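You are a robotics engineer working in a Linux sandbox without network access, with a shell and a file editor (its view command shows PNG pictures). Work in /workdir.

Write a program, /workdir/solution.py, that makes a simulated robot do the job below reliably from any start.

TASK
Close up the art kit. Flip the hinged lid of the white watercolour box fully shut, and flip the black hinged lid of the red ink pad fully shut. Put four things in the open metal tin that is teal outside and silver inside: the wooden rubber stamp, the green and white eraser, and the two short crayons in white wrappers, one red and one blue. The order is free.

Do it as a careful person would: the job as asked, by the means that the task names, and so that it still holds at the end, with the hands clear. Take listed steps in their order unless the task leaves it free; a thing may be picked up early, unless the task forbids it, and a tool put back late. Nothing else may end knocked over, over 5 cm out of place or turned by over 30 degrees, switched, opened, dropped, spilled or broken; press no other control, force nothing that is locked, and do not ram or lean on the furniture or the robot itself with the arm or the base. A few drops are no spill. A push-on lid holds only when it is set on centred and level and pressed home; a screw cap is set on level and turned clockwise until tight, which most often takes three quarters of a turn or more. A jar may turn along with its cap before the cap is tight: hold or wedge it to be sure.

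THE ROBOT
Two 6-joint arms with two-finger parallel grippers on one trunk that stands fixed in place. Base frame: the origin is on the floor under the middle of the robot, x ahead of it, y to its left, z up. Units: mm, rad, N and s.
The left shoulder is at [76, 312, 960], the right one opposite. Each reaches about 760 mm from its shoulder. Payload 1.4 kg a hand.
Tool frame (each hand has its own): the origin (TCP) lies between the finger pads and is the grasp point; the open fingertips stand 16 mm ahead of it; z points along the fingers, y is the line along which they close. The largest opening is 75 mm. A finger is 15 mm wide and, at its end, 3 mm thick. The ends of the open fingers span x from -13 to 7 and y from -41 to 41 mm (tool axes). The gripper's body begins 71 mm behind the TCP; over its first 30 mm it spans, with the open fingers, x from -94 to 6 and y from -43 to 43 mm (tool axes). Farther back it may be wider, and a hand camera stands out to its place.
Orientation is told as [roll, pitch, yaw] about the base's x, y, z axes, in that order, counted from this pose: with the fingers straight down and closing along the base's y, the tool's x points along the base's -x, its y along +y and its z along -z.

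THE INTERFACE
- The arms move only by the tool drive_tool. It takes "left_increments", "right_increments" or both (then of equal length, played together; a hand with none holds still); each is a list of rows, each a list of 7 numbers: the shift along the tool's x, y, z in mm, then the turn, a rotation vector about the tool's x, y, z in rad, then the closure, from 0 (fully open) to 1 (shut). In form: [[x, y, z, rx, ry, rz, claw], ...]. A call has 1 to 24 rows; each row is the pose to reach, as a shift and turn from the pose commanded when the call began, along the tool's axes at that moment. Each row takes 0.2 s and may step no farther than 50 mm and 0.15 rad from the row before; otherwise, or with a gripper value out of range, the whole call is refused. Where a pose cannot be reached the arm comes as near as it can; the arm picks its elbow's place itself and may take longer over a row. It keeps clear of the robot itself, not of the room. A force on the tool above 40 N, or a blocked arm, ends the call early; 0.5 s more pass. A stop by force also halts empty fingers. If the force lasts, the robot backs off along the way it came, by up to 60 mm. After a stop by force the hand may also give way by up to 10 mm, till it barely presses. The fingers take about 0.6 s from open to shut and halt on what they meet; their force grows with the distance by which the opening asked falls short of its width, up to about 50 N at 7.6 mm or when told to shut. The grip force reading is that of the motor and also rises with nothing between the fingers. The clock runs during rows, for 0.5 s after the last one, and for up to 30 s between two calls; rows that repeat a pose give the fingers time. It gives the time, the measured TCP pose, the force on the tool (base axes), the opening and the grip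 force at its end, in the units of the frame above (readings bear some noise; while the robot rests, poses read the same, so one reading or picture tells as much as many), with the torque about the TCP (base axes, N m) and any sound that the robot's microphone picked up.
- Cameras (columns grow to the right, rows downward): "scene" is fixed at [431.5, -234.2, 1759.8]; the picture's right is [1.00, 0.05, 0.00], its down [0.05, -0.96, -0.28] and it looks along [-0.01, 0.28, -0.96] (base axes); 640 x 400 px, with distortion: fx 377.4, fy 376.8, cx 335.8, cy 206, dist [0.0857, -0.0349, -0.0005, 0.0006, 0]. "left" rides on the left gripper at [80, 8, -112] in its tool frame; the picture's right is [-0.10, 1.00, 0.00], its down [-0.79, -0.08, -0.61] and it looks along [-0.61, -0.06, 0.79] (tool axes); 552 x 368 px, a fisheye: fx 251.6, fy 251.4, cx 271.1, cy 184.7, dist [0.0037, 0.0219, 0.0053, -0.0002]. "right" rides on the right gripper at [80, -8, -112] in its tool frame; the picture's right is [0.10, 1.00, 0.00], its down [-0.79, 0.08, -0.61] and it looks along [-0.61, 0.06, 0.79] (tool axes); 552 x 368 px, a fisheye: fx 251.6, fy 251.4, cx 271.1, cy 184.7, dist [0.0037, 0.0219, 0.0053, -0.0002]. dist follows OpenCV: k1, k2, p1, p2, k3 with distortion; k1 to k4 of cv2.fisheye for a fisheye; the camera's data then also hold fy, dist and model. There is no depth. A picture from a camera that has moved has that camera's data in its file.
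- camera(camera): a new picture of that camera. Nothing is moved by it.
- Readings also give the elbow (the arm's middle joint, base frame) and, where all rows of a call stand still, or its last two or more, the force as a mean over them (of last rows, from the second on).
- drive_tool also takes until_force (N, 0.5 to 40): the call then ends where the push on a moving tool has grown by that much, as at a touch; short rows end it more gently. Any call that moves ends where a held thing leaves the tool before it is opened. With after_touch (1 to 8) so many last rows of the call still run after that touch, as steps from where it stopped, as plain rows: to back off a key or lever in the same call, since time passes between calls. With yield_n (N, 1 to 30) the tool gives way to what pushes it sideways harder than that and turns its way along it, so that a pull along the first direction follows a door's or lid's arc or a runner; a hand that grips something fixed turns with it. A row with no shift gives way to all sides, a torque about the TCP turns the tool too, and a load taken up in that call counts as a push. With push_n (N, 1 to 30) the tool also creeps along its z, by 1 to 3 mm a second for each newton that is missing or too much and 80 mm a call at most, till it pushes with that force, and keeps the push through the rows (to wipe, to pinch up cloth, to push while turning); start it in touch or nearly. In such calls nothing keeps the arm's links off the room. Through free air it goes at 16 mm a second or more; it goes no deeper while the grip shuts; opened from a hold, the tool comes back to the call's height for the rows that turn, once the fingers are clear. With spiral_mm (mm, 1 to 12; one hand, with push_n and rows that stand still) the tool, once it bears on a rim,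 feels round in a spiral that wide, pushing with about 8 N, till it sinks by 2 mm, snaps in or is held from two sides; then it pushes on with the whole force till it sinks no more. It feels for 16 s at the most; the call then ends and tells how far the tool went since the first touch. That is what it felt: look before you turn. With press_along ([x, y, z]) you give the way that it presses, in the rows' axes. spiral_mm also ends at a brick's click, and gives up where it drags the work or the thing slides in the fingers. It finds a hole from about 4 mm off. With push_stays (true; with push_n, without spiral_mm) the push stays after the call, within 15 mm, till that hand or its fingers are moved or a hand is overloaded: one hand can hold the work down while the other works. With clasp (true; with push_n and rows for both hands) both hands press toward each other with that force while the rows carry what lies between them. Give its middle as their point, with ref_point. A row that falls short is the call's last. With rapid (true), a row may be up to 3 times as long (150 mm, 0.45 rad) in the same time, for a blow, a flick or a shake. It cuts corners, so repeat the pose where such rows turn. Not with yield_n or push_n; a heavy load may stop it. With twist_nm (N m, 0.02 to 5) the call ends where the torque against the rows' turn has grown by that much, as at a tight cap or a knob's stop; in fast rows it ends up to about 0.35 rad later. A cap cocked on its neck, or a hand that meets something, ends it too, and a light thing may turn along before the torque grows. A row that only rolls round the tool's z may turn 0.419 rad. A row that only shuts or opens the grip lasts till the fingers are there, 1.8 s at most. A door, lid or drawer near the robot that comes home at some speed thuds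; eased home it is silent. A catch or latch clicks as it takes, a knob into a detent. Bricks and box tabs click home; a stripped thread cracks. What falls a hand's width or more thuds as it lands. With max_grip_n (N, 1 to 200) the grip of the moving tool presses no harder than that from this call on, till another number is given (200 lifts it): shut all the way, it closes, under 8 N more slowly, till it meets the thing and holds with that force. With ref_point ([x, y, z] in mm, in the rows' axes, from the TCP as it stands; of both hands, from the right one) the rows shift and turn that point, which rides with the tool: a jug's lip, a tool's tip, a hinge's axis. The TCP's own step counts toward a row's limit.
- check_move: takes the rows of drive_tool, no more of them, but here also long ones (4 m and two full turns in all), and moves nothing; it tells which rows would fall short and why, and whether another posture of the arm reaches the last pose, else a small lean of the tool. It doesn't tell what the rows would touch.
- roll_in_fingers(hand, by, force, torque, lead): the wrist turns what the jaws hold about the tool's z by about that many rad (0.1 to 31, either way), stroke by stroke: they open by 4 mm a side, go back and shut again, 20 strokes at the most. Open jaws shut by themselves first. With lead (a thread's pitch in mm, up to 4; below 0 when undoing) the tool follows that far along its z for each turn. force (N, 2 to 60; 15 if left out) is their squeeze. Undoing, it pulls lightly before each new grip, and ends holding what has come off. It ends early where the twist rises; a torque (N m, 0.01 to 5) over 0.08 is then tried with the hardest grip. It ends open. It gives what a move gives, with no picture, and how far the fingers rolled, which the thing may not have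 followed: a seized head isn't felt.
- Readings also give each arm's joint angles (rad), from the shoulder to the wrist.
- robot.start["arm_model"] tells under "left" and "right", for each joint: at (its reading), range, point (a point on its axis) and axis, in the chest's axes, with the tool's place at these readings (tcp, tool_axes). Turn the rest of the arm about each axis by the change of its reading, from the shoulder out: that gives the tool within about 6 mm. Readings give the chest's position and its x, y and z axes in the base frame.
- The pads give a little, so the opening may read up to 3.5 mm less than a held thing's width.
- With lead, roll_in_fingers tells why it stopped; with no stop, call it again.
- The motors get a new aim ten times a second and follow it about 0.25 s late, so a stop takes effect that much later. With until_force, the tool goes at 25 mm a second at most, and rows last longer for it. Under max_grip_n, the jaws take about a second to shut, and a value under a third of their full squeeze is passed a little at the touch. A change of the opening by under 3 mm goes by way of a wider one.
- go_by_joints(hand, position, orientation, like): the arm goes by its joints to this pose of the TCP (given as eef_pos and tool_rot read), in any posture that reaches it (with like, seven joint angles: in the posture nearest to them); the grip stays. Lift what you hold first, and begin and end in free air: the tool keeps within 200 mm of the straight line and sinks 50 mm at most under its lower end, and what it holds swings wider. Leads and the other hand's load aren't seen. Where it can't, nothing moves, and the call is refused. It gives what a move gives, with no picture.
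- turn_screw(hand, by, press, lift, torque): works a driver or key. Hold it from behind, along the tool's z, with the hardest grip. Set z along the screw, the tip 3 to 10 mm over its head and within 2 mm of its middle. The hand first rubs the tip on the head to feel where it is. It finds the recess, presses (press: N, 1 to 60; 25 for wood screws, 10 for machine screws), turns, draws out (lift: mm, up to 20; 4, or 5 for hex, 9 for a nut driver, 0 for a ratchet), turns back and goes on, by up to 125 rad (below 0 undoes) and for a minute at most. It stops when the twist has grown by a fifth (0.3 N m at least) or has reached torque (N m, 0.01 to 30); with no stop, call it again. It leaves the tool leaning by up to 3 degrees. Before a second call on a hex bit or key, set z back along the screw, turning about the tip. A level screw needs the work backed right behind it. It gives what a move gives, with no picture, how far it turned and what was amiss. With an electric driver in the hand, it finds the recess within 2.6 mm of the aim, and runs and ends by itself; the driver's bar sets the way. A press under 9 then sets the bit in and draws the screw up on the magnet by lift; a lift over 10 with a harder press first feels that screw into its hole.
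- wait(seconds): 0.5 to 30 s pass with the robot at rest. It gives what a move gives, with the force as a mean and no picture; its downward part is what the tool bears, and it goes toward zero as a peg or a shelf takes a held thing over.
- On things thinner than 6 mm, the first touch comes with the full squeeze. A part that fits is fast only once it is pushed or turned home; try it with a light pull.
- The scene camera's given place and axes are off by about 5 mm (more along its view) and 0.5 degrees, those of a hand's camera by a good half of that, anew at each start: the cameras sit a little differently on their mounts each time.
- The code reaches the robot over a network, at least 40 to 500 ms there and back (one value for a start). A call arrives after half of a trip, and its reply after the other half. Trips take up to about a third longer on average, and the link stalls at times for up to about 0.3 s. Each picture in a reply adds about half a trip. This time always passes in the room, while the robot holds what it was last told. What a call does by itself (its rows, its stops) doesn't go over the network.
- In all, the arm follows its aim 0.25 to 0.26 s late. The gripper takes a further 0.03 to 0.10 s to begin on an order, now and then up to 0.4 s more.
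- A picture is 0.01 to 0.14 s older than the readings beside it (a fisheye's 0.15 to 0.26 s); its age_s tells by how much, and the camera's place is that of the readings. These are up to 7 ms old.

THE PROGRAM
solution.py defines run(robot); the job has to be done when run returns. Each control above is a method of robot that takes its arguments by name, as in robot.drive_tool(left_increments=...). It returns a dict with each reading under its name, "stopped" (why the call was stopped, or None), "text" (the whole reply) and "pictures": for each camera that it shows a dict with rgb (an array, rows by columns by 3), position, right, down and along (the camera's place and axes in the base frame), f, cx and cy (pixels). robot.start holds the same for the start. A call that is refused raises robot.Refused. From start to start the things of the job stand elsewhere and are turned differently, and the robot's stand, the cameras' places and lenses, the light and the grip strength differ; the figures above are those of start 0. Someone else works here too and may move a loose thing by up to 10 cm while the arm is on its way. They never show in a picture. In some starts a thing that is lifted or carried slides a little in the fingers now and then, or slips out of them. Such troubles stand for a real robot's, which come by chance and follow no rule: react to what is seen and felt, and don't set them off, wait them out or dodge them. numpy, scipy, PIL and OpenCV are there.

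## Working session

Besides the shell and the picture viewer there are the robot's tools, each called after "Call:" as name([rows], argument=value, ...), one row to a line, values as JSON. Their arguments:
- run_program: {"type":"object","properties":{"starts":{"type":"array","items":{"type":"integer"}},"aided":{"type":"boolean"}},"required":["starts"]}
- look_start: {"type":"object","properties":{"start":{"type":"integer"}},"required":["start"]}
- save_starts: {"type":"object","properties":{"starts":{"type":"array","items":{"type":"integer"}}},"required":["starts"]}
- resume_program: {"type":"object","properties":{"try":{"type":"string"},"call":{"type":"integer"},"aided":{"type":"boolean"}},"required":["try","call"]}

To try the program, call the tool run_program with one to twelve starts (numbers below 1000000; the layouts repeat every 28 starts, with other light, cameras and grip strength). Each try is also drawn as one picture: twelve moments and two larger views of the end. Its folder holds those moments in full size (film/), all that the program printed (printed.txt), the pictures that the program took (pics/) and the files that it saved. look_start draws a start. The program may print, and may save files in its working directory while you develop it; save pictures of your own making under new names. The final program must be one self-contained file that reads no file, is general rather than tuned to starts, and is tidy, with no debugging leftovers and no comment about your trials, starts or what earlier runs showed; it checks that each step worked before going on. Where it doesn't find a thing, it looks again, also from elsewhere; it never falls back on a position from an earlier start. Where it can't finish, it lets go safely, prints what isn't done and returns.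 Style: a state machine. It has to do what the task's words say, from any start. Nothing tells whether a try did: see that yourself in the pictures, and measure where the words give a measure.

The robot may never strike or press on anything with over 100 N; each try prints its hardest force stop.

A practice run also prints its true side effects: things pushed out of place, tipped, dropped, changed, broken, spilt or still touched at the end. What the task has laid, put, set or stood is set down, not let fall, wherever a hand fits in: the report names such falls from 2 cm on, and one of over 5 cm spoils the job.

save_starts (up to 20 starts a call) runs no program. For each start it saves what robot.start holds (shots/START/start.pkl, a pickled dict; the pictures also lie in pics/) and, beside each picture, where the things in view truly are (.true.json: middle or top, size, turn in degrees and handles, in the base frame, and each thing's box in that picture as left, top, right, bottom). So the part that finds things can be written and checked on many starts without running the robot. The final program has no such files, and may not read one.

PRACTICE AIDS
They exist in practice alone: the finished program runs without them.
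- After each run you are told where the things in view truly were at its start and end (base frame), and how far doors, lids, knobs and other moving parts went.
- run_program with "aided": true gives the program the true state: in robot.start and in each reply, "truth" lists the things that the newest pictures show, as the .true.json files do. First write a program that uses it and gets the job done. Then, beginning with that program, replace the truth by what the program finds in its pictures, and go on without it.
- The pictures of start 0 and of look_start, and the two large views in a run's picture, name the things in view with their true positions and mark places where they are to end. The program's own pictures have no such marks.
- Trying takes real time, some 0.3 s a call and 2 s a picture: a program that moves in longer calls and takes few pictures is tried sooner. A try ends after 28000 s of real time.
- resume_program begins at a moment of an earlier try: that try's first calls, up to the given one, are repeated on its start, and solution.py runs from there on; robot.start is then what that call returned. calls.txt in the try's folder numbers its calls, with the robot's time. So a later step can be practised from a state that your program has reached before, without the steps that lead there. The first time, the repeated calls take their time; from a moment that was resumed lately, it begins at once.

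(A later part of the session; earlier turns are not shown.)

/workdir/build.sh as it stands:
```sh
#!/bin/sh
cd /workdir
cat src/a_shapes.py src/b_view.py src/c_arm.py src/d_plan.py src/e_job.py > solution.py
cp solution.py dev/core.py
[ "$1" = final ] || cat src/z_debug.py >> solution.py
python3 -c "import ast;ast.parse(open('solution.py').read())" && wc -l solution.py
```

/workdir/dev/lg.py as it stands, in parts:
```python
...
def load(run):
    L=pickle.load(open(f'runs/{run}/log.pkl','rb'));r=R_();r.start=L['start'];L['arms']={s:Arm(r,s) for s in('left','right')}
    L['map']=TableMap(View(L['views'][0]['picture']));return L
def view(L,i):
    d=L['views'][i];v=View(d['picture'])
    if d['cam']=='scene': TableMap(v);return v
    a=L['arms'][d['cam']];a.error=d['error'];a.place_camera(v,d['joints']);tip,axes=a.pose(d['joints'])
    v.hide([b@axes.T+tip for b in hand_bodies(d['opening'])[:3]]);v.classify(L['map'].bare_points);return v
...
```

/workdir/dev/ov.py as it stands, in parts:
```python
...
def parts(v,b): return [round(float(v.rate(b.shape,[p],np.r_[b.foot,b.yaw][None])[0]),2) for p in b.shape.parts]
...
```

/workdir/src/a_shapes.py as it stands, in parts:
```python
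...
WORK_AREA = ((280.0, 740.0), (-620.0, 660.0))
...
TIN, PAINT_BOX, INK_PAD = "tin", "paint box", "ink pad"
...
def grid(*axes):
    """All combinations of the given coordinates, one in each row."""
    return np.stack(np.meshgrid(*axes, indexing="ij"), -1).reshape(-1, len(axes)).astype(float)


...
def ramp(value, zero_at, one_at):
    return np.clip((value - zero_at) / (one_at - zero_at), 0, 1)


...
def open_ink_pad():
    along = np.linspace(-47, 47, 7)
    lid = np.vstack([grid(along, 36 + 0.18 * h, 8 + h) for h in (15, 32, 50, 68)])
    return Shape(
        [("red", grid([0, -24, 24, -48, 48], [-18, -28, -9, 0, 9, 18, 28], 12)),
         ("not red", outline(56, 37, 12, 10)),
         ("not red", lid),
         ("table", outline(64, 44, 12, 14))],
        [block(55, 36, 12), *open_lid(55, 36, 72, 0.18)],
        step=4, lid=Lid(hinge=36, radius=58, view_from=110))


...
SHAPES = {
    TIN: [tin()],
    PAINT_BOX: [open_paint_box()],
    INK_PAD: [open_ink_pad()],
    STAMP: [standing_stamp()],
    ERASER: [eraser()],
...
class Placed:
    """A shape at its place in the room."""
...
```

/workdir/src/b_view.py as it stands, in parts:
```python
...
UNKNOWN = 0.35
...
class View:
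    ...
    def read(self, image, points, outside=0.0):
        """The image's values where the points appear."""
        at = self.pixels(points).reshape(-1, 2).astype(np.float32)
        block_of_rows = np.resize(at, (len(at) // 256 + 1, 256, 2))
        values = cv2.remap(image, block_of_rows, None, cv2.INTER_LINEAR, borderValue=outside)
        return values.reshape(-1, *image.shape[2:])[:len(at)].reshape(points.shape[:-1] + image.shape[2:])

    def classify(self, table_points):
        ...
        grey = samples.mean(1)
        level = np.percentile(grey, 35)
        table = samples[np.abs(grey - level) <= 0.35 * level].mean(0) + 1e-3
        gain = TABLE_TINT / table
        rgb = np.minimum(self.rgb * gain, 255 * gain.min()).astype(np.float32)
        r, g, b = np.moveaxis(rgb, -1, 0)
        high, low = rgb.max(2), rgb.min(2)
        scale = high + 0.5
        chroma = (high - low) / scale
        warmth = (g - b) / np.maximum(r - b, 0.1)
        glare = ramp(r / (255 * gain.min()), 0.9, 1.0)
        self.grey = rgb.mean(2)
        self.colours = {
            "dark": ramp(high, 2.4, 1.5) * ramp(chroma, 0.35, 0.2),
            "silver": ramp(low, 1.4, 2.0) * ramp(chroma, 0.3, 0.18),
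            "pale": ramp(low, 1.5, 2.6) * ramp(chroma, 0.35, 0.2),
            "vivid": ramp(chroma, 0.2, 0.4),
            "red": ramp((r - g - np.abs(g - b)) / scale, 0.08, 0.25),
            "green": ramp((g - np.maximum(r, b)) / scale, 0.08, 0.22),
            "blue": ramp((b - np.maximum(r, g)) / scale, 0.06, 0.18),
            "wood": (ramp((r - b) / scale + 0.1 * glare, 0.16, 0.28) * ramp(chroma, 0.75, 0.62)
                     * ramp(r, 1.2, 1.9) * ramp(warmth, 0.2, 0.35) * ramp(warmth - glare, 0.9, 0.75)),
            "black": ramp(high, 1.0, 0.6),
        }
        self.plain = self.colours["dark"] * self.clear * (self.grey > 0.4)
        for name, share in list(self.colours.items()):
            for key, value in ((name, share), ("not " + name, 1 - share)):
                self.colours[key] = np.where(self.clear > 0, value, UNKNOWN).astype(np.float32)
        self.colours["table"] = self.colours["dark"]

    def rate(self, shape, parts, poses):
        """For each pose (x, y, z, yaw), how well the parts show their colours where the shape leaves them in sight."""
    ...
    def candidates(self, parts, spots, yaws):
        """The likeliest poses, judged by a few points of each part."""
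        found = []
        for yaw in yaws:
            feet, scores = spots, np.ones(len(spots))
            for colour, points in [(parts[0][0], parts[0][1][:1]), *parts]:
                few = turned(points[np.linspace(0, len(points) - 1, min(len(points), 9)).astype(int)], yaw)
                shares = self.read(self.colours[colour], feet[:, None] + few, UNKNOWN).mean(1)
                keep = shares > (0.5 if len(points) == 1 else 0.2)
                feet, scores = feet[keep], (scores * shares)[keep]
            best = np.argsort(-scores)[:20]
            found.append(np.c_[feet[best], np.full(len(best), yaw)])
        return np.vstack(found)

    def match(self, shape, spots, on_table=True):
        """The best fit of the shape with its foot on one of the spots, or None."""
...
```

```bash
cd /workdir && cat src/e_job.py src/z_debug.py
```

```text
# ------------------------------------------------------------------------------ state machine

MAX_ATTEMPTS = 6


class Job:
    """The state machine. Each state is a method that does its step, checks it and returns the next state."""

    def __init__(self, robot):
        self.robot = robot
        self.arms = [Arm(robot, "left"), Arm(robot, "right")]
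        self.map = None
        self.known = {}
        self.shut, self.pushed = set(), set()
        self.attempts = dict.fromkeys(JOBS, 0)
        self.name = self.arm = self.grasp = self.sweep = self.target = self.held = None

    def run(self):
        state = self.survey
        while state:
            try:
                state = state()
            except Setback as setback:
                print(f"{self.name}: {setback}")
                state = self.recover

    # What is known

    def in_tin(self, name):
        if name not in self.known or TIN not in self.known:
            return False
        return bool(np.all(np.abs(self.known[TIN].to_own(self.known[name].foot)[:2]) < TIN_INSIDE))

    def is_done(self, name):
        return name in self.shut if name in SHUT_SHAPES else self.in_tin(name)

    def obstacles(self):
        return [thing for name, thing in self.known.items() if name != self.name]

    def surfaces(self, name, step):
        """The spots on which the named thing may rest, surface by surface, the table first."""
        table = grid(*(np.arange(low, high, step) for low, high in WORK_AREA), TABLE_Z)
        raised = []
        if name != TIN and name not in SHUT_SHAPES:
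            tops = [(self.known[box], self.known[box].shape.solids[0][1]) for box in self.shut]
            if TIN in self.known:
                tops.append((self.known[TIN], np.r_[TIN_INSIDE, TIN_FLOOR]))
            for thing, corner in tops:
                covered = np.all(np.abs(thing.to_own(table)[:, :2]) < corner[:2], axis=1)
                raised.append(table[covered] + corner[2] * UP)
                table = table[~covered]
        return [table, *raised]

    def find(self, view, name, radius=None):
        """Looks for the thing, within `radius` of its last place if that is given, and notes where it is."""
        fits = []
        for shape in SHAPES[name]:
            for level, spots in enumerate(self.surfaces(name, shape.step)):
                if radius:
                    spots = spots[np.linalg.norm(spots[:, :2] - self.known[name].foot[:2], axis=1) < radius]
                fits.append(view.match(shape, spots, on_table=level == 0))
        best = max(filter(None, fits), key=lambda fit: fit.score, default=None)
        if best is None or best.score < FOUND:
            return False
        self.known[name] = best
        return True

    def find_again(self, view, name):
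        return name in self.known and (self.find(view, name, 25) or self.find(view, name, 130))

    def missing(self):
        needed = [self.name] if self.name in SHUT_SHAPES else [TIN, self.name]
        return [name for name in needed if name not in self.known]

    def arms_by_distance(self):
        foot = self.known[self.name].foot
        return sorted(self.arms, key=lambda arm: np.linalg.norm(foot[:2] - arm.pivots[0, :2]))

    def look_at(self, point, axes, opening=None):
        """Backs the hand off from the point along the fingers, to travel height, and looks."""
        tip = point - axes[:, 2] * (point[2] - TRAVEL_Z) / axes[2, 2]
        self.arm.rise(TRAVEL_Z - 10)
        self.arm.move((tip, axes), opening=opening)
        return self.arm.look(self.map)

    def holds(self):
        return self.held is not None and abs(self.arm.opening - self.held.grip.width) < 5.5

    # States

    def survey(self):
        """With the arms out of the way, finds everything in the scene picture and takes up the next job."""
        for arm in self.arms:
            arm.park()
        view = View(self.robot.camera(camera="scene")["pictures"]["scene"])
        first, self.map = self.map is None, TableMap(view)
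        if first:
            for arm in self.arms:
                arm.look(self.map, self.robot.start["pictures"][arm.side], arm.calibrated_at)
        for name in (TIN, *JOBS):
            if name in self.shut or (name in self.known and self.find(view, name, 25)):
                continue
            if not self.find(view, name) and name not in self.pushed and not self.in_tin(name):
                self.known.pop(name, None)
        left = [name for name in JOBS if not self.is_done(name) and self.attempts[name] < MAX_ATTEMPTS]
        if not left:
            return self.finish
        self.name = min(left, key=lambda name: self.attempts[name] // 3)
        self.attempts[self.name] += 1
        return self.search if self.missing() else self.choose

    def search(self):
        """Looks over the table with the hand cameras for what the scene picture does not show."""
        self.attempts[self.name] += 1
        for self.arm in self.arms:
            side = np.sign(self.arm.pivots[0, 1])
            for x, y in ((400, 470), (560, 430), (560, 230), (400, 230), (400, 20), (540, 20)):
                point = np.array([x, side * y, TABLE_Z - 50])
                view = self.look_at(point, attitude(self.arm.bearing(point), -0.3), FULL_OPENING)
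                for name in self.missing():
                    self.find(view, name)
                if not self.missing():
                    self.arm.park()
                    return self.survey if self.is_done(self.name) else self.choose
            self.arm.park()
        raise Setback("not seen")

    def choose(self):
        """Gives the job to the nearer arm that can do it."""
        for self.arm in self.arms_by_distance():
            if self.plan():
                return self.view_box if self.name in SHUT_SHAPES else self.view_thing
        raise Setback("out of both arms' reach")

    def plan(self):
        thing = self.known[self.name]
        if self.name in SHUT_SHAPES:
            self.sweep = plan_sweep(self.arm, thing, self.obstacles())
            return self.sweep is not None
        self.grasp = plan_grasp(self.arm, thing, self.known[TIN], self.obstacles())
        return self.grasp is not None

    def check_place(self, view):
        """Finds the job's thing in a hand picture and plans anew; tells whether it is about where it was."""
        before = self.known[self.name]
        if not self.find_again(view, self.name) and self.name not in self.pushed:
            raise Setback("no longer where it was")
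        if not self.plan():
            raise Setback("cannot be reached as it lies")
        after = self.known[self.name]
        return np.linalg.norm(after.foot - before.foot) < 15 and np.cos(after.yaw - before.yaw) ** 2 > 0.9

    def view_box(self):
        """Looks at the open box from aslant, which also shows on which side the lid stands."""
        for _ in range(3):
            box = self.known[self.name]
            view = self.look_at(box.to_room([0, box.shape.lid.view_from, 0]), self.sweep[1], 0)
            if self.check_place(view):
                return self.flip_lid
        raise Setback("does not stay in place")

    def flip_lid(self):
        """Pushes the lid along its arc with the shut fingers and presses it home."""
        path, axes = self.sweep
        self.pushed.add(self.name)
        self.arm.move((np.r_[path[0, :2], TRAVEL_Z], axes), (path[0] + 25 * UP, axes), pace=20)
        self.arm.move((path[0], axes), pace=10)
        if self.arm.shortfall() > 9:
            raise Setback("the fingers did not get behind the lid")
        self.arm.move(*[(tip, axes) for tip in path[1:-2]], pace=8)
        height = self.arm.touch_down(path[-1], axes)
        self.arm.rise(path[-1, 2] + 30, pace=12)
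        if abs(height) > 8:
            raise Setback(f"the fingers came to rest {height:.0f} mm from the shut lid's height")
        return self.check_lid

    def check_lid(self):
        """A shut lid hides all the colour in the box."""
        box = self.known[self.name]
        view = self.look_at(box.foot, self.sweep[1])
        shut = Placed(SHUT_SHAPES[self.name], box.foot, box.yaw)
        half_x, half_y, _ = shut.shape.solids[0][1]
        tray = box.to_room(grid(np.linspace(8 - half_x, half_x - 8, 20), np.linspace(5 - half_y, half_y - 5, 12), 12))
        if np.mean(view.read(view.colours["vivid"], tray) > 0.6) > 0.08 or self.find_again(view, self.name):
            raise Setback("its colours still show")
        self.known[self.name] = shut
        self.shut.add(self.name)
        return self.survey

    def view_thing(self):
        """Looks at the thing from travel height and again from just above, until both looks agree."""
        for _ in range(4):
            tip, axes = self.grasp.on(self.known[self.name])
            view = self.look_at(tip, axes, self.grasp.opening)
            if self.check_place(view):
                tip, axes = self.grasp.on(self.known[self.name])
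                self.arm.move((np.r_[tip[:2], TRAVEL_Z], axes), (tip + 55 * UP, axes), opening=self.grasp.opening, pace=22)
                if self.check_place(self.arm.look(self.map)):
                    if np.linalg.norm(turn_between(axes, self.grasp.on(self.known[self.name])[1])) < 0.35:
                        return self.grip
        raise Setback("does not stay in place")

    def grip(self):
        """Lowers the fingers round the thing, shuts them and lifts it."""
        thing = self.known[self.name]
        tip, axes = self.grasp.on(thing)
        self.arm.move((tip + 42 * UP, axes), opening=self.grasp.opening, pace=14)
        if thing.shape.grip.depth < thing.shape.grip.middle:
            self.arm.move((tip, axes), pace=10)
            height = self.arm.shortfall()
        else:
            height = self.arm.touch_down(tip, axes)
        if height > 9:
            raise Setback("the fingers met something on their way down")
        self.held = thing.shape
        self.arm.set_fingers(0)
        if not self.holds():
            raise Setback(f"the fingers shut to {self.arm.opening:.0f} mm")
        self.arm.rise(tip[2] + 25, pace=10)
        return self.carry

    def carry(self):
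        """Takes the thing over a free place in the tin, and makes sure that the tin is still there."""
        self.arm.rise(TRAVEL_Z, pace=18)
        for _ in range(3):
            tin_before = self.known[TIN]
            self.target = plan_setting(self.arm, self.held, self.grasp, tin_before, self.obstacles())
            if not self.holds() or self.target is None:
                raise Setback("no free place in the tin" if self.holds() else "slipped from the fingers")
            tip, axes = self.grasp.on(self.target)
            self.arm.move((np.r_[tip[:2], TRAVEL_Z], axes), pace=22)
            view = self.arm.look(self.map)
            if not self.find_again(view, TIN):
                raise Setback("the tin is no longer where it was")
            if np.linalg.norm(self.known[TIN].foot - tin_before.foot) < 6:
                return self.set_down
        raise Setback("the tin does not stay in place")

    def set_down(self):
        """Lowers the thing onto the tin's floor, lets go and sees that it lies there."""
        tip, axes = self.grasp.on(self.target)
        self.arm.move((np.r_[tip[:2], TRAVEL_Z], axes), (tip + 40 * UP, axes), pace=16)
        if self.arm.shortfall() > 10 or self.arm.touch_down(tip, axes) > 22:
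            raise Setback("met something on the way into the tin")
        self.let_go()
        self.known[self.name] = self.target
        view = self.look_at(self.target.foot, axes)
        if not self.find_again(view, self.name):
            del self.known[self.name]
        return self.survey

    def let_go(self):
        self.arm.set_fingers(self.held.grip.width + 14)
        self.held = None
        self.arm.rise(self.arm.pose()[0][2] + 35, pace=12)

    def recover(self):
        """After a setback: sets down what is still held where it was taken from, and starts afresh."""
        try:
            if self.held is not None and self.arm.opening > 3:
                tip, axes = self.grasp.on(self.known[self.name])
                if np.linalg.norm(self.arm.pose()[0][:2] - tip[:2]) > 20:
                    self.arm.rise(TRAVEL_Z, pace=18)
                    self.arm.move((np.r_[tip[:2], TRAVEL_Z], axes), pace=22)
                self.arm.touch_down(tip, axes)
                self.arm.set_fingers(max(self.grasp.opening, self.arm.opening + 10))
            self.held = None
        except Setback as setback:
            print(f"{self.name}: {setback}")
        return self.survey

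    def finish(self):
        for name in JOBS:
            if not self.is_done(name):
                print(f"Not done: the {name} is not", "shut." if name in SHUT_SHAPES else "in the tin.")
        if all(map(self.is_done, JOBS)):
            print("Both lids are shut and all four things are in the tin.")
        return None


def run(robot):
    Job(robot).run()


# ---- development logging
import pickle as _pk, time as _time, traceback as _tb
np.set_printoptions(precision=1, suppress=True, linewidth=200)
_LOG = {"views": [], "finds": [], "replies": []}
_TN = {TIN: 'pencil tin', PAINT_BOX: 'box of watercolours', INK_PAD: 'ink pad', STAMP: 'rubber stamp', ERASER: 'eraser', BLUE_CRAYON: 'crayon', RED_CRAYON: 'crayon'}
_S = {"truth": [], "job": None, "inl": None, "n": 0}


class _Robot:
    def __init__(s, r): s.r = r; s.start = r.start; s.Refused = r.Refused
    def __getattr__(s, k):
        f = getattr(s.r, k)
        def g(**kw):
            o = f(**kw); _S["n"] += 1
            if o.get("truth") and k == "camera": _S["truth"] = o["truth"]
            _LOG["replies"].append((k, kw, {a: b for a, b in o.items() if a != "pictures"}))
            for l in o["text"].split("\n"):
                if "heard" in l: print("   ", l)
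            return o
        return g


def _wrap(cls, name):
    def deco(w):
        f = getattr(cls, name)
        def g(*a, **k): return w(f, *a, **k)
        g.__name__ = name
        setattr(cls, name, g)
    return deco


@_wrap(Arm, "fit_error")
def _(f, s, view, joints, places, shifts, *a):
    o = f(s, view, joints, places, shifts, *a)
    _S["inl"] = (len(places), round(float(np.median(np.linalg.norm(shifts, axis=1))), 1), bool(o))
    return o


@_wrap(Arm, "look")
def _(f, s, m, picture=None, joints=None):
    q = s.joints if joints is None else joints
    p0, R0 = s.pose(q); _S["inl"] = None; e0 = s.error
    v = f(s, m, picture, joints); p1, R1 = s.pose(q)
    pa, Ra = s.pose(s.aim)
    print(f"  look#{_S['n']} {s.side[0]} tip {p1} moved {p1 - p0} {np.degrees(turn_between(R0, R1))} servo {s.pose()[0] - pa} {_S['inl']}", "" if e0 is not s.error else "NOT CALIBRATED")
    _LOG["views"].append(dict(cam=s.side, picture=v.picture, position=v.position, axes=v.axes, joints=q, error=s.error, e0=e0, opening=s.opening, truth=_S["truth"], n=_S["n"], name=_S["job"].name, state=_S.get("state")))
    return v


@_wrap(TableMap, "__init__")
def _(f, s, v):
    f(s, v)
    _LOG["views"].append(dict(cam="scene", picture=v.picture, position=v.position, axes=v.axes, truth=_S["truth"], n=_S["n"], name=_S["job"].name, state="survey"))


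@_wrap(View, "match")
def _(f, s, *a, **k):
    o = f(s, *a, **k)
    if o: _S["best"] = max(_S.get("best", 0), o.score)
    return o


@_wrap(Job, "find")
def _(f, s, view, name, radius=None):
    _S["best"] = 0; old = s.known.get(name)
    ok = f(s, view, name, radius); t = ""
    if ok:
        k = s.known[name]
        c = [x for x in _S["truth"] if x["name"] == _TN[name] and "centre" in x]
        if c:
            c = min(c, key=lambda x: np.linalg.norm(x["centre"][:2] - k.foot[:2]))
            t = f"true-diff {k.foot[:2] - c['centre'][:2]} {(np.degrees(k.yaw) - c['yaw'] + 180) % 360 - 180:.0f} tilt {c.get('tilt')}"
        _LOG["finds"].append((len(_LOG["views"]) - 1, name, SHAPES[name].index(k.shape), k.foot, k.yaw, k.score))
        if view.picture["model"] == "fisheye" or old is None or np.linalg.norm(old.foot - k.foot) > 1.5:
            print(f"    {name} r{radius} {k.score:.2f} {k.foot} {np.degrees(k.yaw):.0f} {t}")
    else:
        print(f"    {name} r{radius} NOT FOUND {_S['best']:.2f}")
    return ok


@_wrap(Arm, "touch_down")
def _(f, s, tip, axes):
    o = f(s, tip, axes); print(f"  touch {o:.1f} short {s.shortfall():.1f} xy {s.pose()[0][:2] - tip[:2]} F {s.reply[s.side + '_ft_force']}"); return o


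@_wrap(Arm, "set_fingers")
def _(f, s, o):
    f(s, o); print(f"  fingers {o} -> {s.opening} {s.reply[s.side + '_grip_force']} N z {s.pose()[0][2]:.1f}")


for _n in "survey search choose view_box flip_lid check_lid view_thing grip carry set_down recover finish".split():
    if hasattr(Job, _n):
        @_wrap(Job, _n)
        def _(f, s, _n=_n):
            _S["job"] = s; _S["state"] = _n
            x = f"open {s.arm.opening}" if _n in ("carry", "set_down") else ""
            if _n == "grip": x = f"{np.degrees(Rotation.from_matrix(s.grasp.on(s.known[s.name])[1] @ TOOL_DOWN).as_euler('yxz'))} {s.grasp.tip} {s.grasp.opening}"
            print(f"[{_S['n']}] t={max(a.reply['t'] for a in s.arms):.0f} cpu={_time.process_time():.0f} {_n} {s.name} {x}")
            return f(s)

_run = run


def run(robot):
    try:
        _run(_Robot(robot))
    except Exception:
        print(_tb.format_exc())
    _LOG["start"] = robot.start
    _pk.dump(_LOG, open("log.pkl", "wb"))
```

View /workdir/start0/pics/000_scene.png

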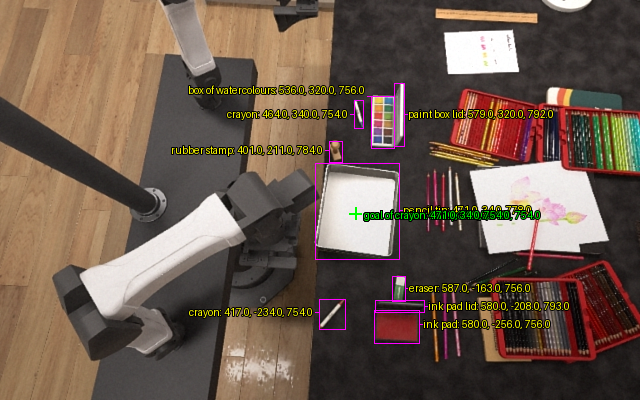

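```bash
cd /workdir && ls; ls runs runs/008_start0 dev; cat dev/lg.py dev/ov.py dev/v1.py dev/d1.py dev/p1.py
```

```text
build.sh
dev
pics
runs
shots
solution.py
src
start0
dev:
c1.py
core.py
d1.py
d2.py
d3.py
exphead.py
geo.py
kin.py
lg.py
m1.png
m2.png
m3.png
mont.py
ov.py
p1.py
reg.py
summ.py
t1.py
t10.py
t2.py
t3.py
t4.py
t5.py
t6.py
t7.py
t8.py
t9.py
v1.py
v2.py
v3.py

runs:
003_start0
004_start0
005_start0
006_start1
006_start4
007_start0
008_start0

runs/008_start0:
calls.txt
film
film.png
log.pkl
pics
printed.txt
solution.py
import sys,pickle,time,os; sys.path.insert(0,'dev')
exec(open('dev/core.py').read())
from ov import *
np.set_printoptions(precision=1,suppress=True,linewidth=220)
class R_: pass
def load(run):
    L=pickle.load(open(f'runs/{run}/log.pkl','rb'));r=R_();r.start=L['start'];L['arms']={s:Arm(r,s) for s in('left','right')}
    L['map']=TableMap(View(L['views'][0]['picture']));return L
def view(L,i):
    d=L['views'][i];v=View(d['picture'])
    if d['cam']=='scene': TableMap(v);return v
    a=L['arms'][d['cam']];a.error=d['error'];a.place_camera(v,d['joints']);tip,axes=a.pose(d['joints'])
    v.hide([b@axes.T+tip for b in hand_bodies(d['opening'])[:3]]);v.classify(L['map'].bare_points);return v
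def full(v,things=()):
    im=np.clip(v.rgb*1.2,0,255).astype(np.uint8)
    cs,_=cv2.findContours(v.clear.astype(np.uint8),cv2.RETR_LIST,cv2.CHAIN_APPROX_NONE);cv2.drawContours(im,cs,-1,(0,160,0),1)
    for b in things:
      for col,P in b.shape.parts:
        for u in v.pixels(b.to_room(P)): cv2.circle(im,tuple(np.round(u).astype(int)),2,COL.get(col,(255,255,0)),-1)
    return im
import numpy as np,cv2
COL={'red':(255,0,0),'green':(0,255,0),'blue':(0,80,255),'pale':(255,0,255),'silver':(255,0,255),'wood':(255,128,0),'vivid':(0,0,0),'dark':(0,255,255),'table':(0,255,255)}
def crop(v,b,half=None,out=300,pts=True):
    S=np.array(b.shape.solids);lo,hi=S[:,0].min(0),S[:,1].max(0)
    C=v.pixels(b.to_room(np.array([[x,y,z] for x in(lo[0],hi[0]) for y in(lo[1],hi[1]) for z in(lo[2],hi[2])])))
    c=(C.min(0)+C.max(0))/2;half=half or np.ptp(C,axis=0).max()*.72;k=out/2/half
    im=cv2.warpAffine(np.clip(v.rgb*1.25,0,255).astype(np.uint8),np.array([[k,0,out/2-k*c[0]],[0,k,out/2-k*c[1]]]),(out,out),flags=cv2.INTER_CUBIC)
    if pts:
      for col,P in b.shape.parts:
        for u in v.pixels(b.to_room(P)): cv2.circle(im,tuple(np.round((u-c)*k+out/2).astype(int)),1,COL.get(col,(255,255,0)),-1)
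    return im
def parts(v,b): return [round(float(v.rate(b.shape,[p],np.r_[b.foot,b.yaw][None])[0]),2) for p in b.shape.parts]
def tile(ims,cols,f):
    ims=ims+[ims[0]*0]*(-len(ims)%cols)
    cv2.imwrite(f,np.vstack([np.hstack(ims[i:i+cols]) for i in range(0,len(ims),cols)])[...,::-1])
from lg import *
L=load('008_start0');V=L['views']
print([(i,d['n'],d['cam'][0],d['state'][:6],d['name'][:3] if d['name'] else '') for i,d in enumerate(V) if d['state'] in('view_box','check_lid','set_down','search')])
tin_=Placed(SHAPES[TIN][0],np.array([474.6,38.4,750]),np.radians(85));ims=[]
c=[i for i,d in enumerate(V) if d['state']=='carry']
for i in (c[0],c[5],c[9],c[-1]):
    v=view(L,i);ims.append(full(v,[tin_]));print(parts(v,tin_))
ink=Placed(SHAPES[INK_PAD][0],np.array([584,-252,750.]),0)
for i in [i for i,d in enumerate(V) if d['state']=='view_box' and d['name']==INK_PAD][:2]:
    v=view(L,i);ims.append(full(v,[ink]));print(parts(v,ink),parts(v,Placed(ink.shape,ink.foot,np.pi)))
for i in [i for i,d in enumerate(V) if d['state']=='set_down']: ims.append(full(view(L,i)))
tile(ims,3,'dev/m1.png')
import os,sys,time,pickle,json; sys.path.insert(0,'dev')
exec(open('src/a_shapes.py').read()+open('src/b_view.py').read())
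from t2 import truth
np.set_printoptions(precision=1,suppress=True,linewidth=220)
NAME={TIN:'pencil tin',PAINT_BOX:'box of watercolours',INK_PAD:'ink pad',STAMP:'rubber stamp',ERASER:'eraser',BLUE_CRAYON:'crayon',RED_CRAYON:'crayon'}
def tr(T,n):
    x=[t for t in T if t['name']==NAME[n] and 'centre' in t]
    if n==BLUE_CRAYON: x=[t for t in x if t['centre'][1]>50]
    if n==RED_CRAYON: x=[t for t in x if t['centre'][1]<50]
    return x[0] if x else None
if __name__=='__main__':
  for s in map(int,sys.argv[1:]):
    d=pickle.load(open(f'shots/{s}/start.pkl','rb'));v=View(d['pictures']['scene'])
    v.classify(grid(np.arange(420,700,6),np.arange(-500,500,6),TABLE_Z));T=truth(s);o=[]
    for n,sh in SHAPES.items():
        if os.environ.get('N') and n[:3] not in os.environ['N']: continue
        t0=time.time();sh=sh[0]
        spots=grid(*[np.arange(*a,sh.step) for a in WORK_AREA],TABLE_Z)
        b=v.match(sh,spots);t=tr(T,n)
        if b is None or t is None: o.append(f'{n[:5]} none');continue
        far=spots[np.linalg.norm(spots[:,:2]-t['centre'][:2],axis=1)>(130 if n==TIN else 70)];t1=time.time()-t0
        b2=v.match(sh,far)
        per=180 if n in(TIN,STAMP) else 360
        o.append(f"{n[:5]} {b.score:.2f}/{b2.score if b2 else 0:.2f} {b.foot[0]-t['centre'][0]:3.0f},{b.foot[1]-t['centre'][1]:3.0f},{(np.degrees(b.yaw)-t['yaw']+per/2)%per-per/2:4.0f} {t1:.0f}s")
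    print(s,' | '.join(o),flush=True)
import sys,time,pickle; sys.path.insert(0,'dev')
exec(''.join(open(f'src/{f}.py').read() for f in('a_shapes','b_view','c_arm','d_plan','e_job')))
from t2 import truth
np.set_printoptions(precision=0,suppress=True,linewidth=220)
NAME={TIN:'pencil tin',PAINT_BOX:'box of watercolours',INK_PAD:'ink pad',STAMP:'rubber stamp',ERASER:'eraser',BLUE_CRAYON:'crayon',RED_CRAYON:'crayon'}
def tr(T,n):
    x=[t for t in T if t['name']==NAME[n] and 'centre' in t]
    if n==BLUE_CRAYON: x=[t for t in x if t['centre'][1]>50]
    if n==RED_CRAYON: x=[t for t in x if t['centre'][1]<50]
    return x[0] if x else None
class R: pass
def ang(ax):
    return np.degrees(Rotation.from_matrix(ax@TOOL_DOWN).as_euler('yxz'))
if __name__=='__main__':
  for s in map(int,sys.argv[1:]):
    r=R();r.start=pickle.load(open(f'shots/{s}/start.pkl','rb'));j=Job(r);T=truth(s);o=[]
    for n in SHAPES:
        t=tr(T,n)
        if t: j.known[n]=Placed(SHAPES[n][0],np.r_[t['centre'][:2],750.],np.radians(t['yaw']))
    for n in JOBS:
        if n not in j.known: continue
        j.name=n;t0=time.time()
        try: j.choose()
        except Setback: o.append(n+' FAIL');continue
        th=j.known[n];dt=time.time()-t0
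        if n in SHUT_SHAPES:
            p,ax=j.sweep;sw=p[:,None]+np.vstack(hand_bodies(0))@ax.T
            o.append(f"{n[:3]} {j.arm.side[0]} {ang(ax)} c{clearance(sw,j.obstacles()).min():.0f}/{th.distance(sw[0]):.0f} {dt:.0f}s");j.known[n]=Placed(SHUT_SHAPES[n],th.foot,th.yaw)
        else:
            g=j.grasp;pl=plan_setting(j.arm,th.shape,g,j.known[TIN],j.obstacles())
            h=Grasp(g.tip,g.axes,th.shape.grip.width+14).hand()
            o.append(f"{n[:3]} {j.arm.side[0]} {ang(g.on(th)[1])} s{g.tip[0]:.0f} o{g.opening} c{clearance(th.to_room(g.hand()),j.obstacles()):.0f}/{clearance(pl.to_room(h),j.obstacles()):.0f} {dt:.0f}s");j.known[n]=pl
    print(s,' | '.join(o),flush=True)
```

```bash
cd /workdir && export OMP_NUM_THREADS=1 OPENBLAS_NUM_THREADS=1 && python3 dev/v1.py; cat dev/v3.py
```

```text
[(19, 72, 'l', 'view_b', 'pai'), (20, 81, 'l', 'check_', 'pai'), (39, 160, 'r', 'view_b', 'ink'), (41, 173, 'r', 'view_b', 'ink'), (43, 186, 'r', 'view_b', 'ink'), (112, 497, 'l', 'set_do', 'blu'), (114, 502, 'r', 'view_b', 'ink'), (116, 515, 'r', 'view_b', 'ink'), (118, 528, 'r', 'view_b', 'ink'), (123, 562, 'r', 'set_do', 'era'), (128, 589, 'r', 'set_do', 'red')]
[0.7, 1.0, 0.94, 0.87, 0.85, 0.91]
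[0.53, 1.0, 0.99, 0.74, 0.85, 0.68]
[0.85, 1.0, 0.76, 1.0, 0.94, 0.96]
[0.68, 0.87, 0.96, 0.89, 0.97, 0.83]
[1.0, 1.0, 0.43, 1.0] [1.0, 1.0, 0.5, 0.99]
[1.0, 0.77, 0.5, 1.0] [1.0, 0.92, 0.5, 1.0]
from lg import *
L=load('008_start0');rows=[]
for d in L['views']:
    if d['cam']=='scene' or d['n']<4: continue
    a=L['arms'][d['cam']];tip,ax=a.chain(d['joints'],np.zeros(9))[:2]
    dp=np.array(d['picture']['position'])-(tip+ax@a.camera_offset);a.error=d['e0'];p0=a.pose(d['joints'])[0];a.error=d['error'];p1=a.pose(d['joints'])[0]
    rows.append((d['joints'][2],d['joints'][3],np.linalg.norm(dp),np.linalg.norm(p1-p0),d['n']))
rows=np.array(sorted(rows));np.set_printoptions(precision=2);print(rows[:32]);print(np.percentile(rows[32:,2:4],[50,90,100],axis=0))
```

View /workdir/dev/m1.png

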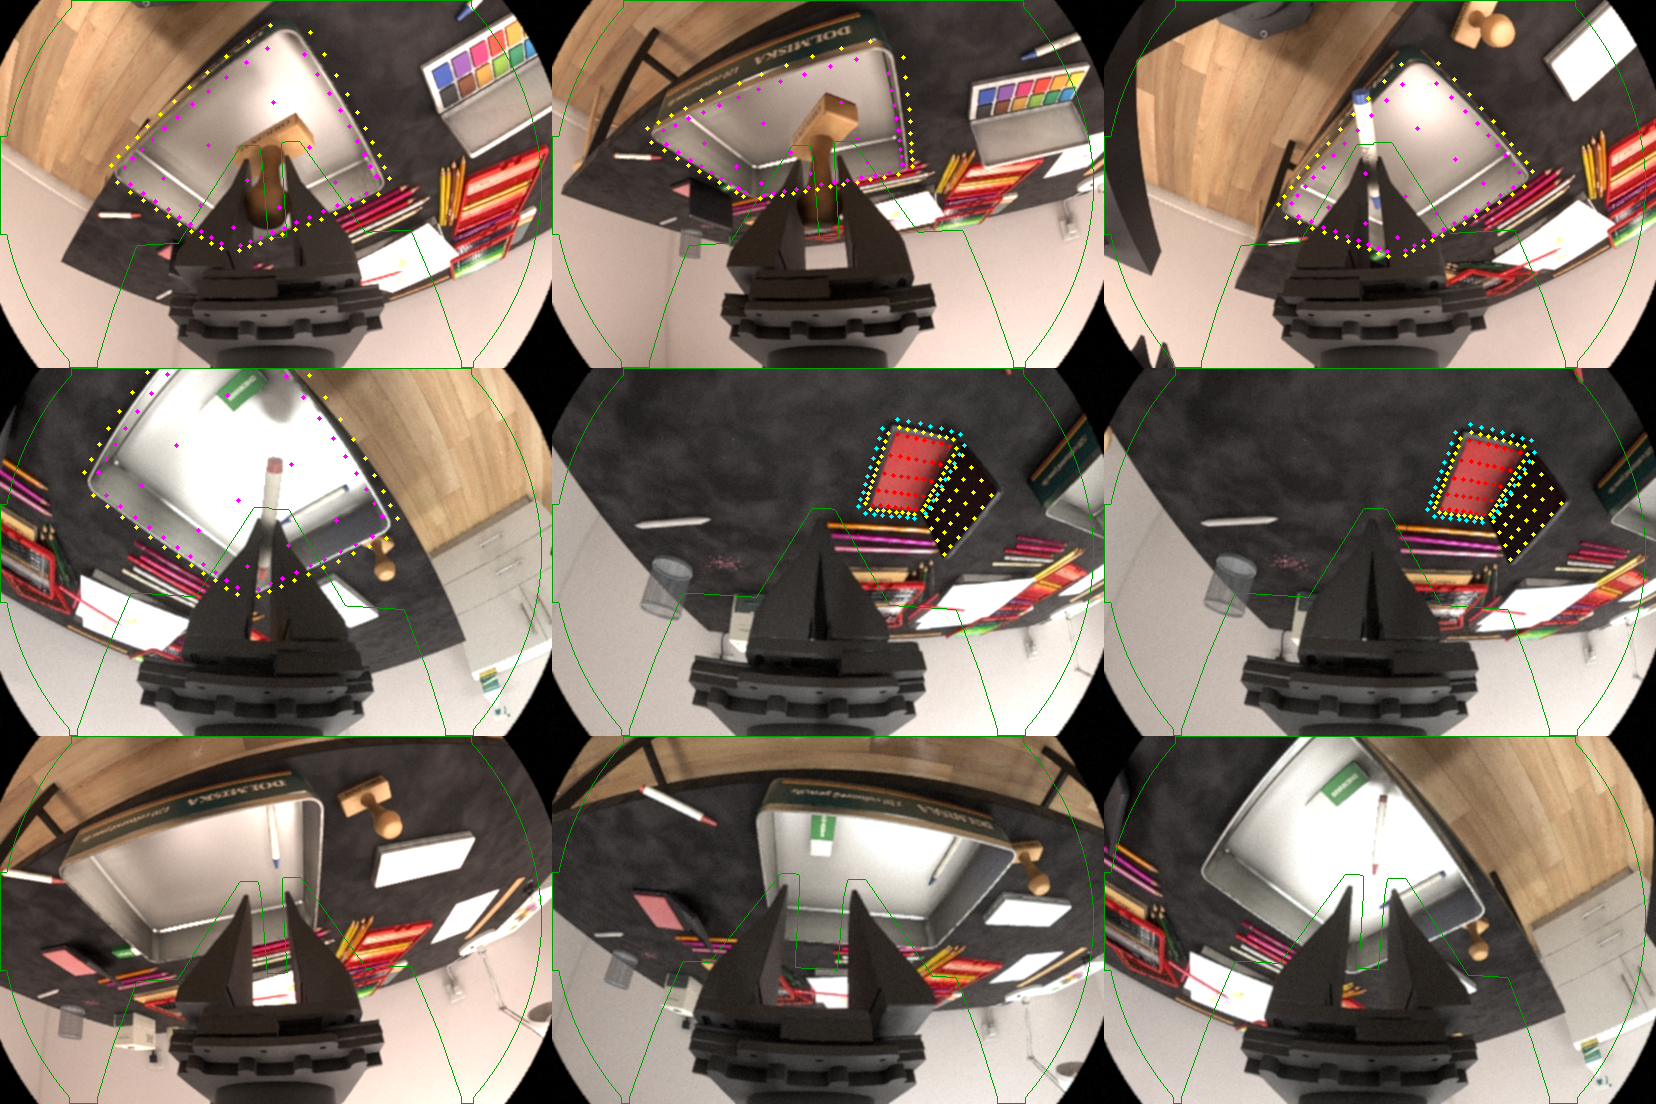

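```bash
cd /workdir && export OMP_NUM_THREADS=1 OPENBLAS_NUM_THREADS=1 && python3 - <<'E'
import re
def sub(f,a,b):
    s=open(f).read(); assert s.count(a)==1,(f,a,s.count(a)); open(f,'w').write(s.replace(a,b))
f='src/b_view.py'
sub(f,'''        chroma = (high - low) / scale
''','''        lit = ramp(high, 0.7, 1.3)
        chroma = lit * (high - low) / scale
''')
sub(f,'''            "red": ramp((r - g - np.abs(g - b)) / scale, 0.08, 0.25),
            "green": ramp((g - np.maximum(r, b)) / scale, 0.08, 0.22),
            "blue": ramp((b - np.maximum(r, g)) / scale, 0.06, 0.18),
''','''            "red": lit * ramp((r - g - np.abs(g - b)) / scale, 0.08, 0.25),
            "green": lit * ramp((g - np.maximum(r, b)) / scale, 0.08, 0.22),
            "blue": lit * ramp((b - np.maximum(r, g)) / scale, 0.06, 0.18),
''')
sub(f,'''            "black": ramp(high, 1.0, 0.6),
''','''            "black": 0.5 * ramp(chroma, 0.4, 0.2) + 0.5 * ramp(rgb.mean(2), 0.9, 0.55),
''')
sub(f,'keep = shares > (0.5 if len(points) == 1 else 0.2)','keep = shares > (UNKNOWN - 0.02 if len(points) == 1 else 0.2)')
sub('src/a_shapes.py','("not red", lid)','("black", lid)')
E
./build.sh; cat > dev/v4.py <<'E'
from lg import *
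L=load('008_start0');V=L['views']
ink=Placed(SHAPES[INK_PAD][0],np.array([584,-252,750.]),0)
def spots(f,r,step): 
    s=grid(*[np.arange(*a,step) for a in WORK_AREA],750.);return s[np.linalg.norm(s[:,:2]-f[:2],axis=1)<r]
for i in (0,39,41,43,114,116):
    v=view(L,i);b=v.match(ink.shape,spots(ink.foot,25,4));print(i,parts(v,ink),parts(v,Placed(ink.shape,ink.foot,np.pi)),b.foot,np.degrees(b.yaw),b.score)
tin_=Placed(SHAPES[TIN][0],np.array([474.6,38.4,750]),np.radians(85))
for i in [i for i,d in enumerate(V) if d['state'] in('carry','set_down')]:
    v=view(L,i);t0=time.time();b=v.match(tin_.shape,spots(tin_.foot,130,6))
    p=np.r_[tin_.foot,tin_.yaw]
    print(i,'%.2f'%v.rate(tin_.shape,tin_.shape.parts,p[None])[0],b and (b.foot-tin_.foot,round((np.degrees(b.yaw-tin_.yaw)+90)%180-90),round(b.score,2)),'shifted15',np.round(100*v.rate(tin_.shape,tin_.shape.parts,p+np.array([[15,0,0,0],[-15,0,0,0],[0,15,0,0],[0,-15,0,0]]))),'%.1fs'%(time.time()-t0))
E
python3 dev/v4.py
```

```text
1158 solution.py
0 [1.0, 1.0, 0.89, 1.0] [1.0, 1.0, 0.74, 1.0] [ 584.1 -253.3  750. ] 0.5165197642790342 0.9804421183674614
39 [1.0, 1.0, 1.0, 1.0] [1.0, 1.0, 0.15, 1.0] [ 584.9 -252.5  750. ] 1.2466088294903528 0.9999993145458803
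41 [1.0, 0.88, 1.0, 1.0] [1.0, 0.95, 0.3, 1.0] [ 587.1 -252.3  750. ] 1.3592681807326819 1.0
43 [0.98, 0.54, 1.0, 1.0] [0.97, 0.84, 0.17, 1.0] [ 588.5 -252.3  750. ] 1.3220442770507668 0.9999128168063147
114 [0.2, 0.97, 0.64, 0.63] [0.09, 0.98, 0.39, 0.99] [ 597.1 -277.3  750. ] 90.08612394644531 0.8527274057622518
116 [0.22, 0.42, 0.51, 0.61] [0.22, 0.97, 0.3, 0.99] [ 593.  -284.6  750. ] 255.31649190251358 0.7159230637699695
5 0.87 (array([-0.2,  0.4, -0. ]), -2, np.float64(0.91)) shifted15 [41. 55. 50. 54.] 0.7s
6 0.85 (array([-2.1, -2.9, -0. ]), 0, np.float64(0.89)) shifted15 [ 0. 63. 51. 49.] 0.7s
10 0.88 (array([-0.6,  1.4,  0. ]), -2, np.float64(0.92)) shifted15 [46. 54. 50. 58.] 0.8s
11 0.84 (array([-17.5,  22.1,   0. ]), -89, np.float64(0.74)) shifted15 [ 0. 53. 59. 47.] 0.9s
15 0.86 (array([-1.2,  4.2,  0. ]), 1, np.float64(0.92)) shifted15 [55. 44. 77. 83.] 1.3s
16 0.78 (array([-3.8,  4.5,  0. ]), 0, np.float64(0.9)) shifted15 [ 0. 69. 60. 66.] 1.3s
17 0.87 (array([-1.2, -2. , -0. ]), 0, np.float64(0.9)) shifted15 [43. 71. 67. 69.] 0.7s
24 0.90 (array([ 1.8, -0.5,  0. ]), 0, np.float64(0.92)) shifted15 [45. 53. 55. 34.] 0.8s
25 0.86 (array([0.5, 2.7, 0. ]), 0, np.float64(0.89)) shifted15 [56. 71. 67. 72.] 0.7s
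26 0.91 (array([-0.5,  1.4, -0. ]), 0, np.float64(0.92)) shifted15 [ 0. 49. 65. 39.] 0.7s
30 0.91 (array([ 2.1, -0.5,  0. ]), 0, np.float64(0.92)) shifted15 [65. 54. 53. 46.] 0.7s
31 0.91 (array([-1.9,  0.2,  0. ]), -1, np.float64(0.93)) shifted15 [55. 55. 59.  0.] 0.9s
35 0.81 (array([ -4.2, -21.7,   0. ]), -1, np.float64(0.84)) shifted15 [54. 66. 64. 77.] 0.7s
36 0.92 (array([-1.9,  1.2,  0. ]), 0, np.float64(0.94)) shifted15 [67. 57. 55. 63.] 0.7s
37 0.93 (array([0.4, 0.1, 0. ]), -1, np.float64(0.95)) shifted15 [45. 60. 49. 57.] 0.7s
49 0.84 (array([ 12.6, -20.6,  -0. ]), -90, np.float64(0.86)) shifted15 [61. 57. 58. 76.] 0.8s
50 0.80 (array([-0.6, -3.1, -0. ]), 0, np.float64(0.84)) shifted15 [69. 56. 49. 70.] 0.9s
51 0.85 (array([ 12.1, -20.6,  -0. ]), -90, np.float64(0.86)) shifted15 [64. 61. 57. 73.] 0.8s
55 0.82 (array([ 13. , -21.2,   0. ]), 89, np.float64(0.86)) shifted15 [66. 61. 63. 75.] 0.8s
56 0.86 (array([0.8, 1.7, 0. ]), -1, np.float64(0.88)) shifted15 [79. 65. 70. 76.] 0.7s
57 0.83 (array([ 12.3, -41.5,  -0. ]), -88, np.float64(0.86)) shifted15 [75. 50. 58. 72.] 0.6s
61 0.85 (array([-2.7,  1.7,  0. ]), 1, np.float64(0.88)) shifted15 [81. 51.  0. 72.] 0.9s
62 0.78 (array([ 0. ,  2.6, -0. ]), -1, np.float64(0.85)) shifted15 [66. 52.  0. 65.] 1.0s
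63 0.86 (array([-2. ,  0.9,  0. ]), 1, np.float64(0.9)) shifted15 [79. 47.  0. 74.] 0.9s
70 0.89 (array([-1.2,  0.2,  0. ]), 1, np.float64(0.9)) shifted15 [68. 50. 33. 72.] 0.8s
71 0.82 (array([0.9, 2.3, 0. ]), -1, np.float64(0.86)) shifted15 [66. 54. 39. 69.] 0.7s
75 0.86 (array([-3.2, -0.3, -0. ]), 1, np.float64(0.89)) shifted15 [68. 55.  0. 64.] 0.7s
76 0.85 (array([-0.1, -0.5,  0. ]), 1, np.float64(0.87)) shifted15 [75. 54.  0. 61.] 0.7s
77 0.77 (array([ 11.8, -57.5,   0. ]), -89, np.float64(0.83)) shifted15 [67. 61. 37. 45.] 0.7s
81 0.87 (array([0.7, 2.1, 0. ]), -1, np.float64(0.9)) shifted15 [47. 64. 50. 56.] 0.7s
82 0.81 (array([-17.5,  22.3,  -0. ]), -90, np.float64(0.74)) shifted15 [33. 51. 58. 48.] 0.7s
83 0.74 (array([-39.8,   7.4,   0. ]), -1, np.float64(0.8)) shifted15 [ 0. 63. 52. 69.] 0.7s
87 0.83 (array([0.6, 4.2, 0. ]), 0, np.float64(0.9)) shifted15 [59. 49. 81. 86.] 0.7s
88 0.78 (array([ 1.1, -2.7, -0. ]), 1, np.float64(0.84)) shifted15 [ 0. 68. 63. 64.] 0.6s
89 0.89 (array([-2.3,  1.6, -0. ]), -2, np.float64(0.93)) shifted15 [ 0. 73. 47. 50.] 0.7s
93 0.88 (array([0.5, 2.3, 0. ]), -1, np.float64(0.91)) shifted15 [53. 57. 50. 52.] 0.6s
94 0.84 (array([-1.8, -3.7, -0. ]), 0, np.float64(0.9)) shifted15 [ 0. 52. 57. 78.] 1.4s
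95 0.89 (array([ 0.2,  3. , -0. ]), 0, np.float64(0.93)) shifted15 [44. 56. 48. 56.] 1.3s
99 0.83 (array([ 0.6,  2.5, -0. ]), -1, np.float64(0.92)) shifted15 [ 0. 51. 64. 90.] 0.9s
100 0.88 (array([-1.2, -2.2, -0. ]), -1, np.float64(0.93)) shifted15 [ 0. 55. 57. 61.] 0.6s
101 0.88 (array([-0.8, -3.5, -0. ]), 0, np.float64(0.93)) shifted15 [52. 64. 68. 64.] 0.6s
105 0.87 (array([-3.3, -1.6, -0. ]), 0, np.float64(0.92)) shifted15 [70. 54. 61. 33.] 0.7s
106 0.89 (array([-1.8, -0.4, -0. ]), 0, np.float64(0.9)) shifted15 [62. 68. 58. 36.] 0.6s
107 0.89 (array([-3.5,  0.6,  0. ]), -2, np.float64(0.92)) shifted15 [68. 52. 61. 59.] 0.6s
111 0.88 (array([-0.4,  2.6, -0. ]), -1, np.float64(0.91)) shifted15 [54. 66. 73. 82.] 0.6s
112 0.88 (array([ 0.6, -3. ,  0. ]), 0, np.float64(0.89)) shifted15 [53. 69. 71. 71.] 0.7s
122 0.87 (array([ 2.4, -3.4,  0. ]), 1, np.float64(0.89)) shifted15 [77. 68. 58. 80.] 0.6s
123 0.83 (array([ 13. , -36.4,  -0. ]), -90, np.float64(0.86)) shifted15 [66. 61. 51. 77.] 0.7s
127 0.86 (array([ 3.3, -1.2, -0. ]), 1, np.float64(0.91)) shifted15 [69. 43. 73. 84.] 0.6s
128 0.84 (array([ 1. ,  3.8, -0. ]), 2, np.float64(0.88)) shifted15 [78. 54. 73. 80.] 0.7s
```

```bash
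cd /workdir && export OMP_NUM_THREADS=1 OPENBLAS_NUM_THREADS=1 && (python3 dev/d1.py $(seq 0 13) > /tmp/a.txt & python3 dev/d1.py $(seq 14 27) > /tmp/b.txt; wait; cat /tmp/a.txt /tmp/b.txt)
```

```text
Still running in the background as job /tmp/bash_jobs.1000/39361a987149 (pid 2581).
```

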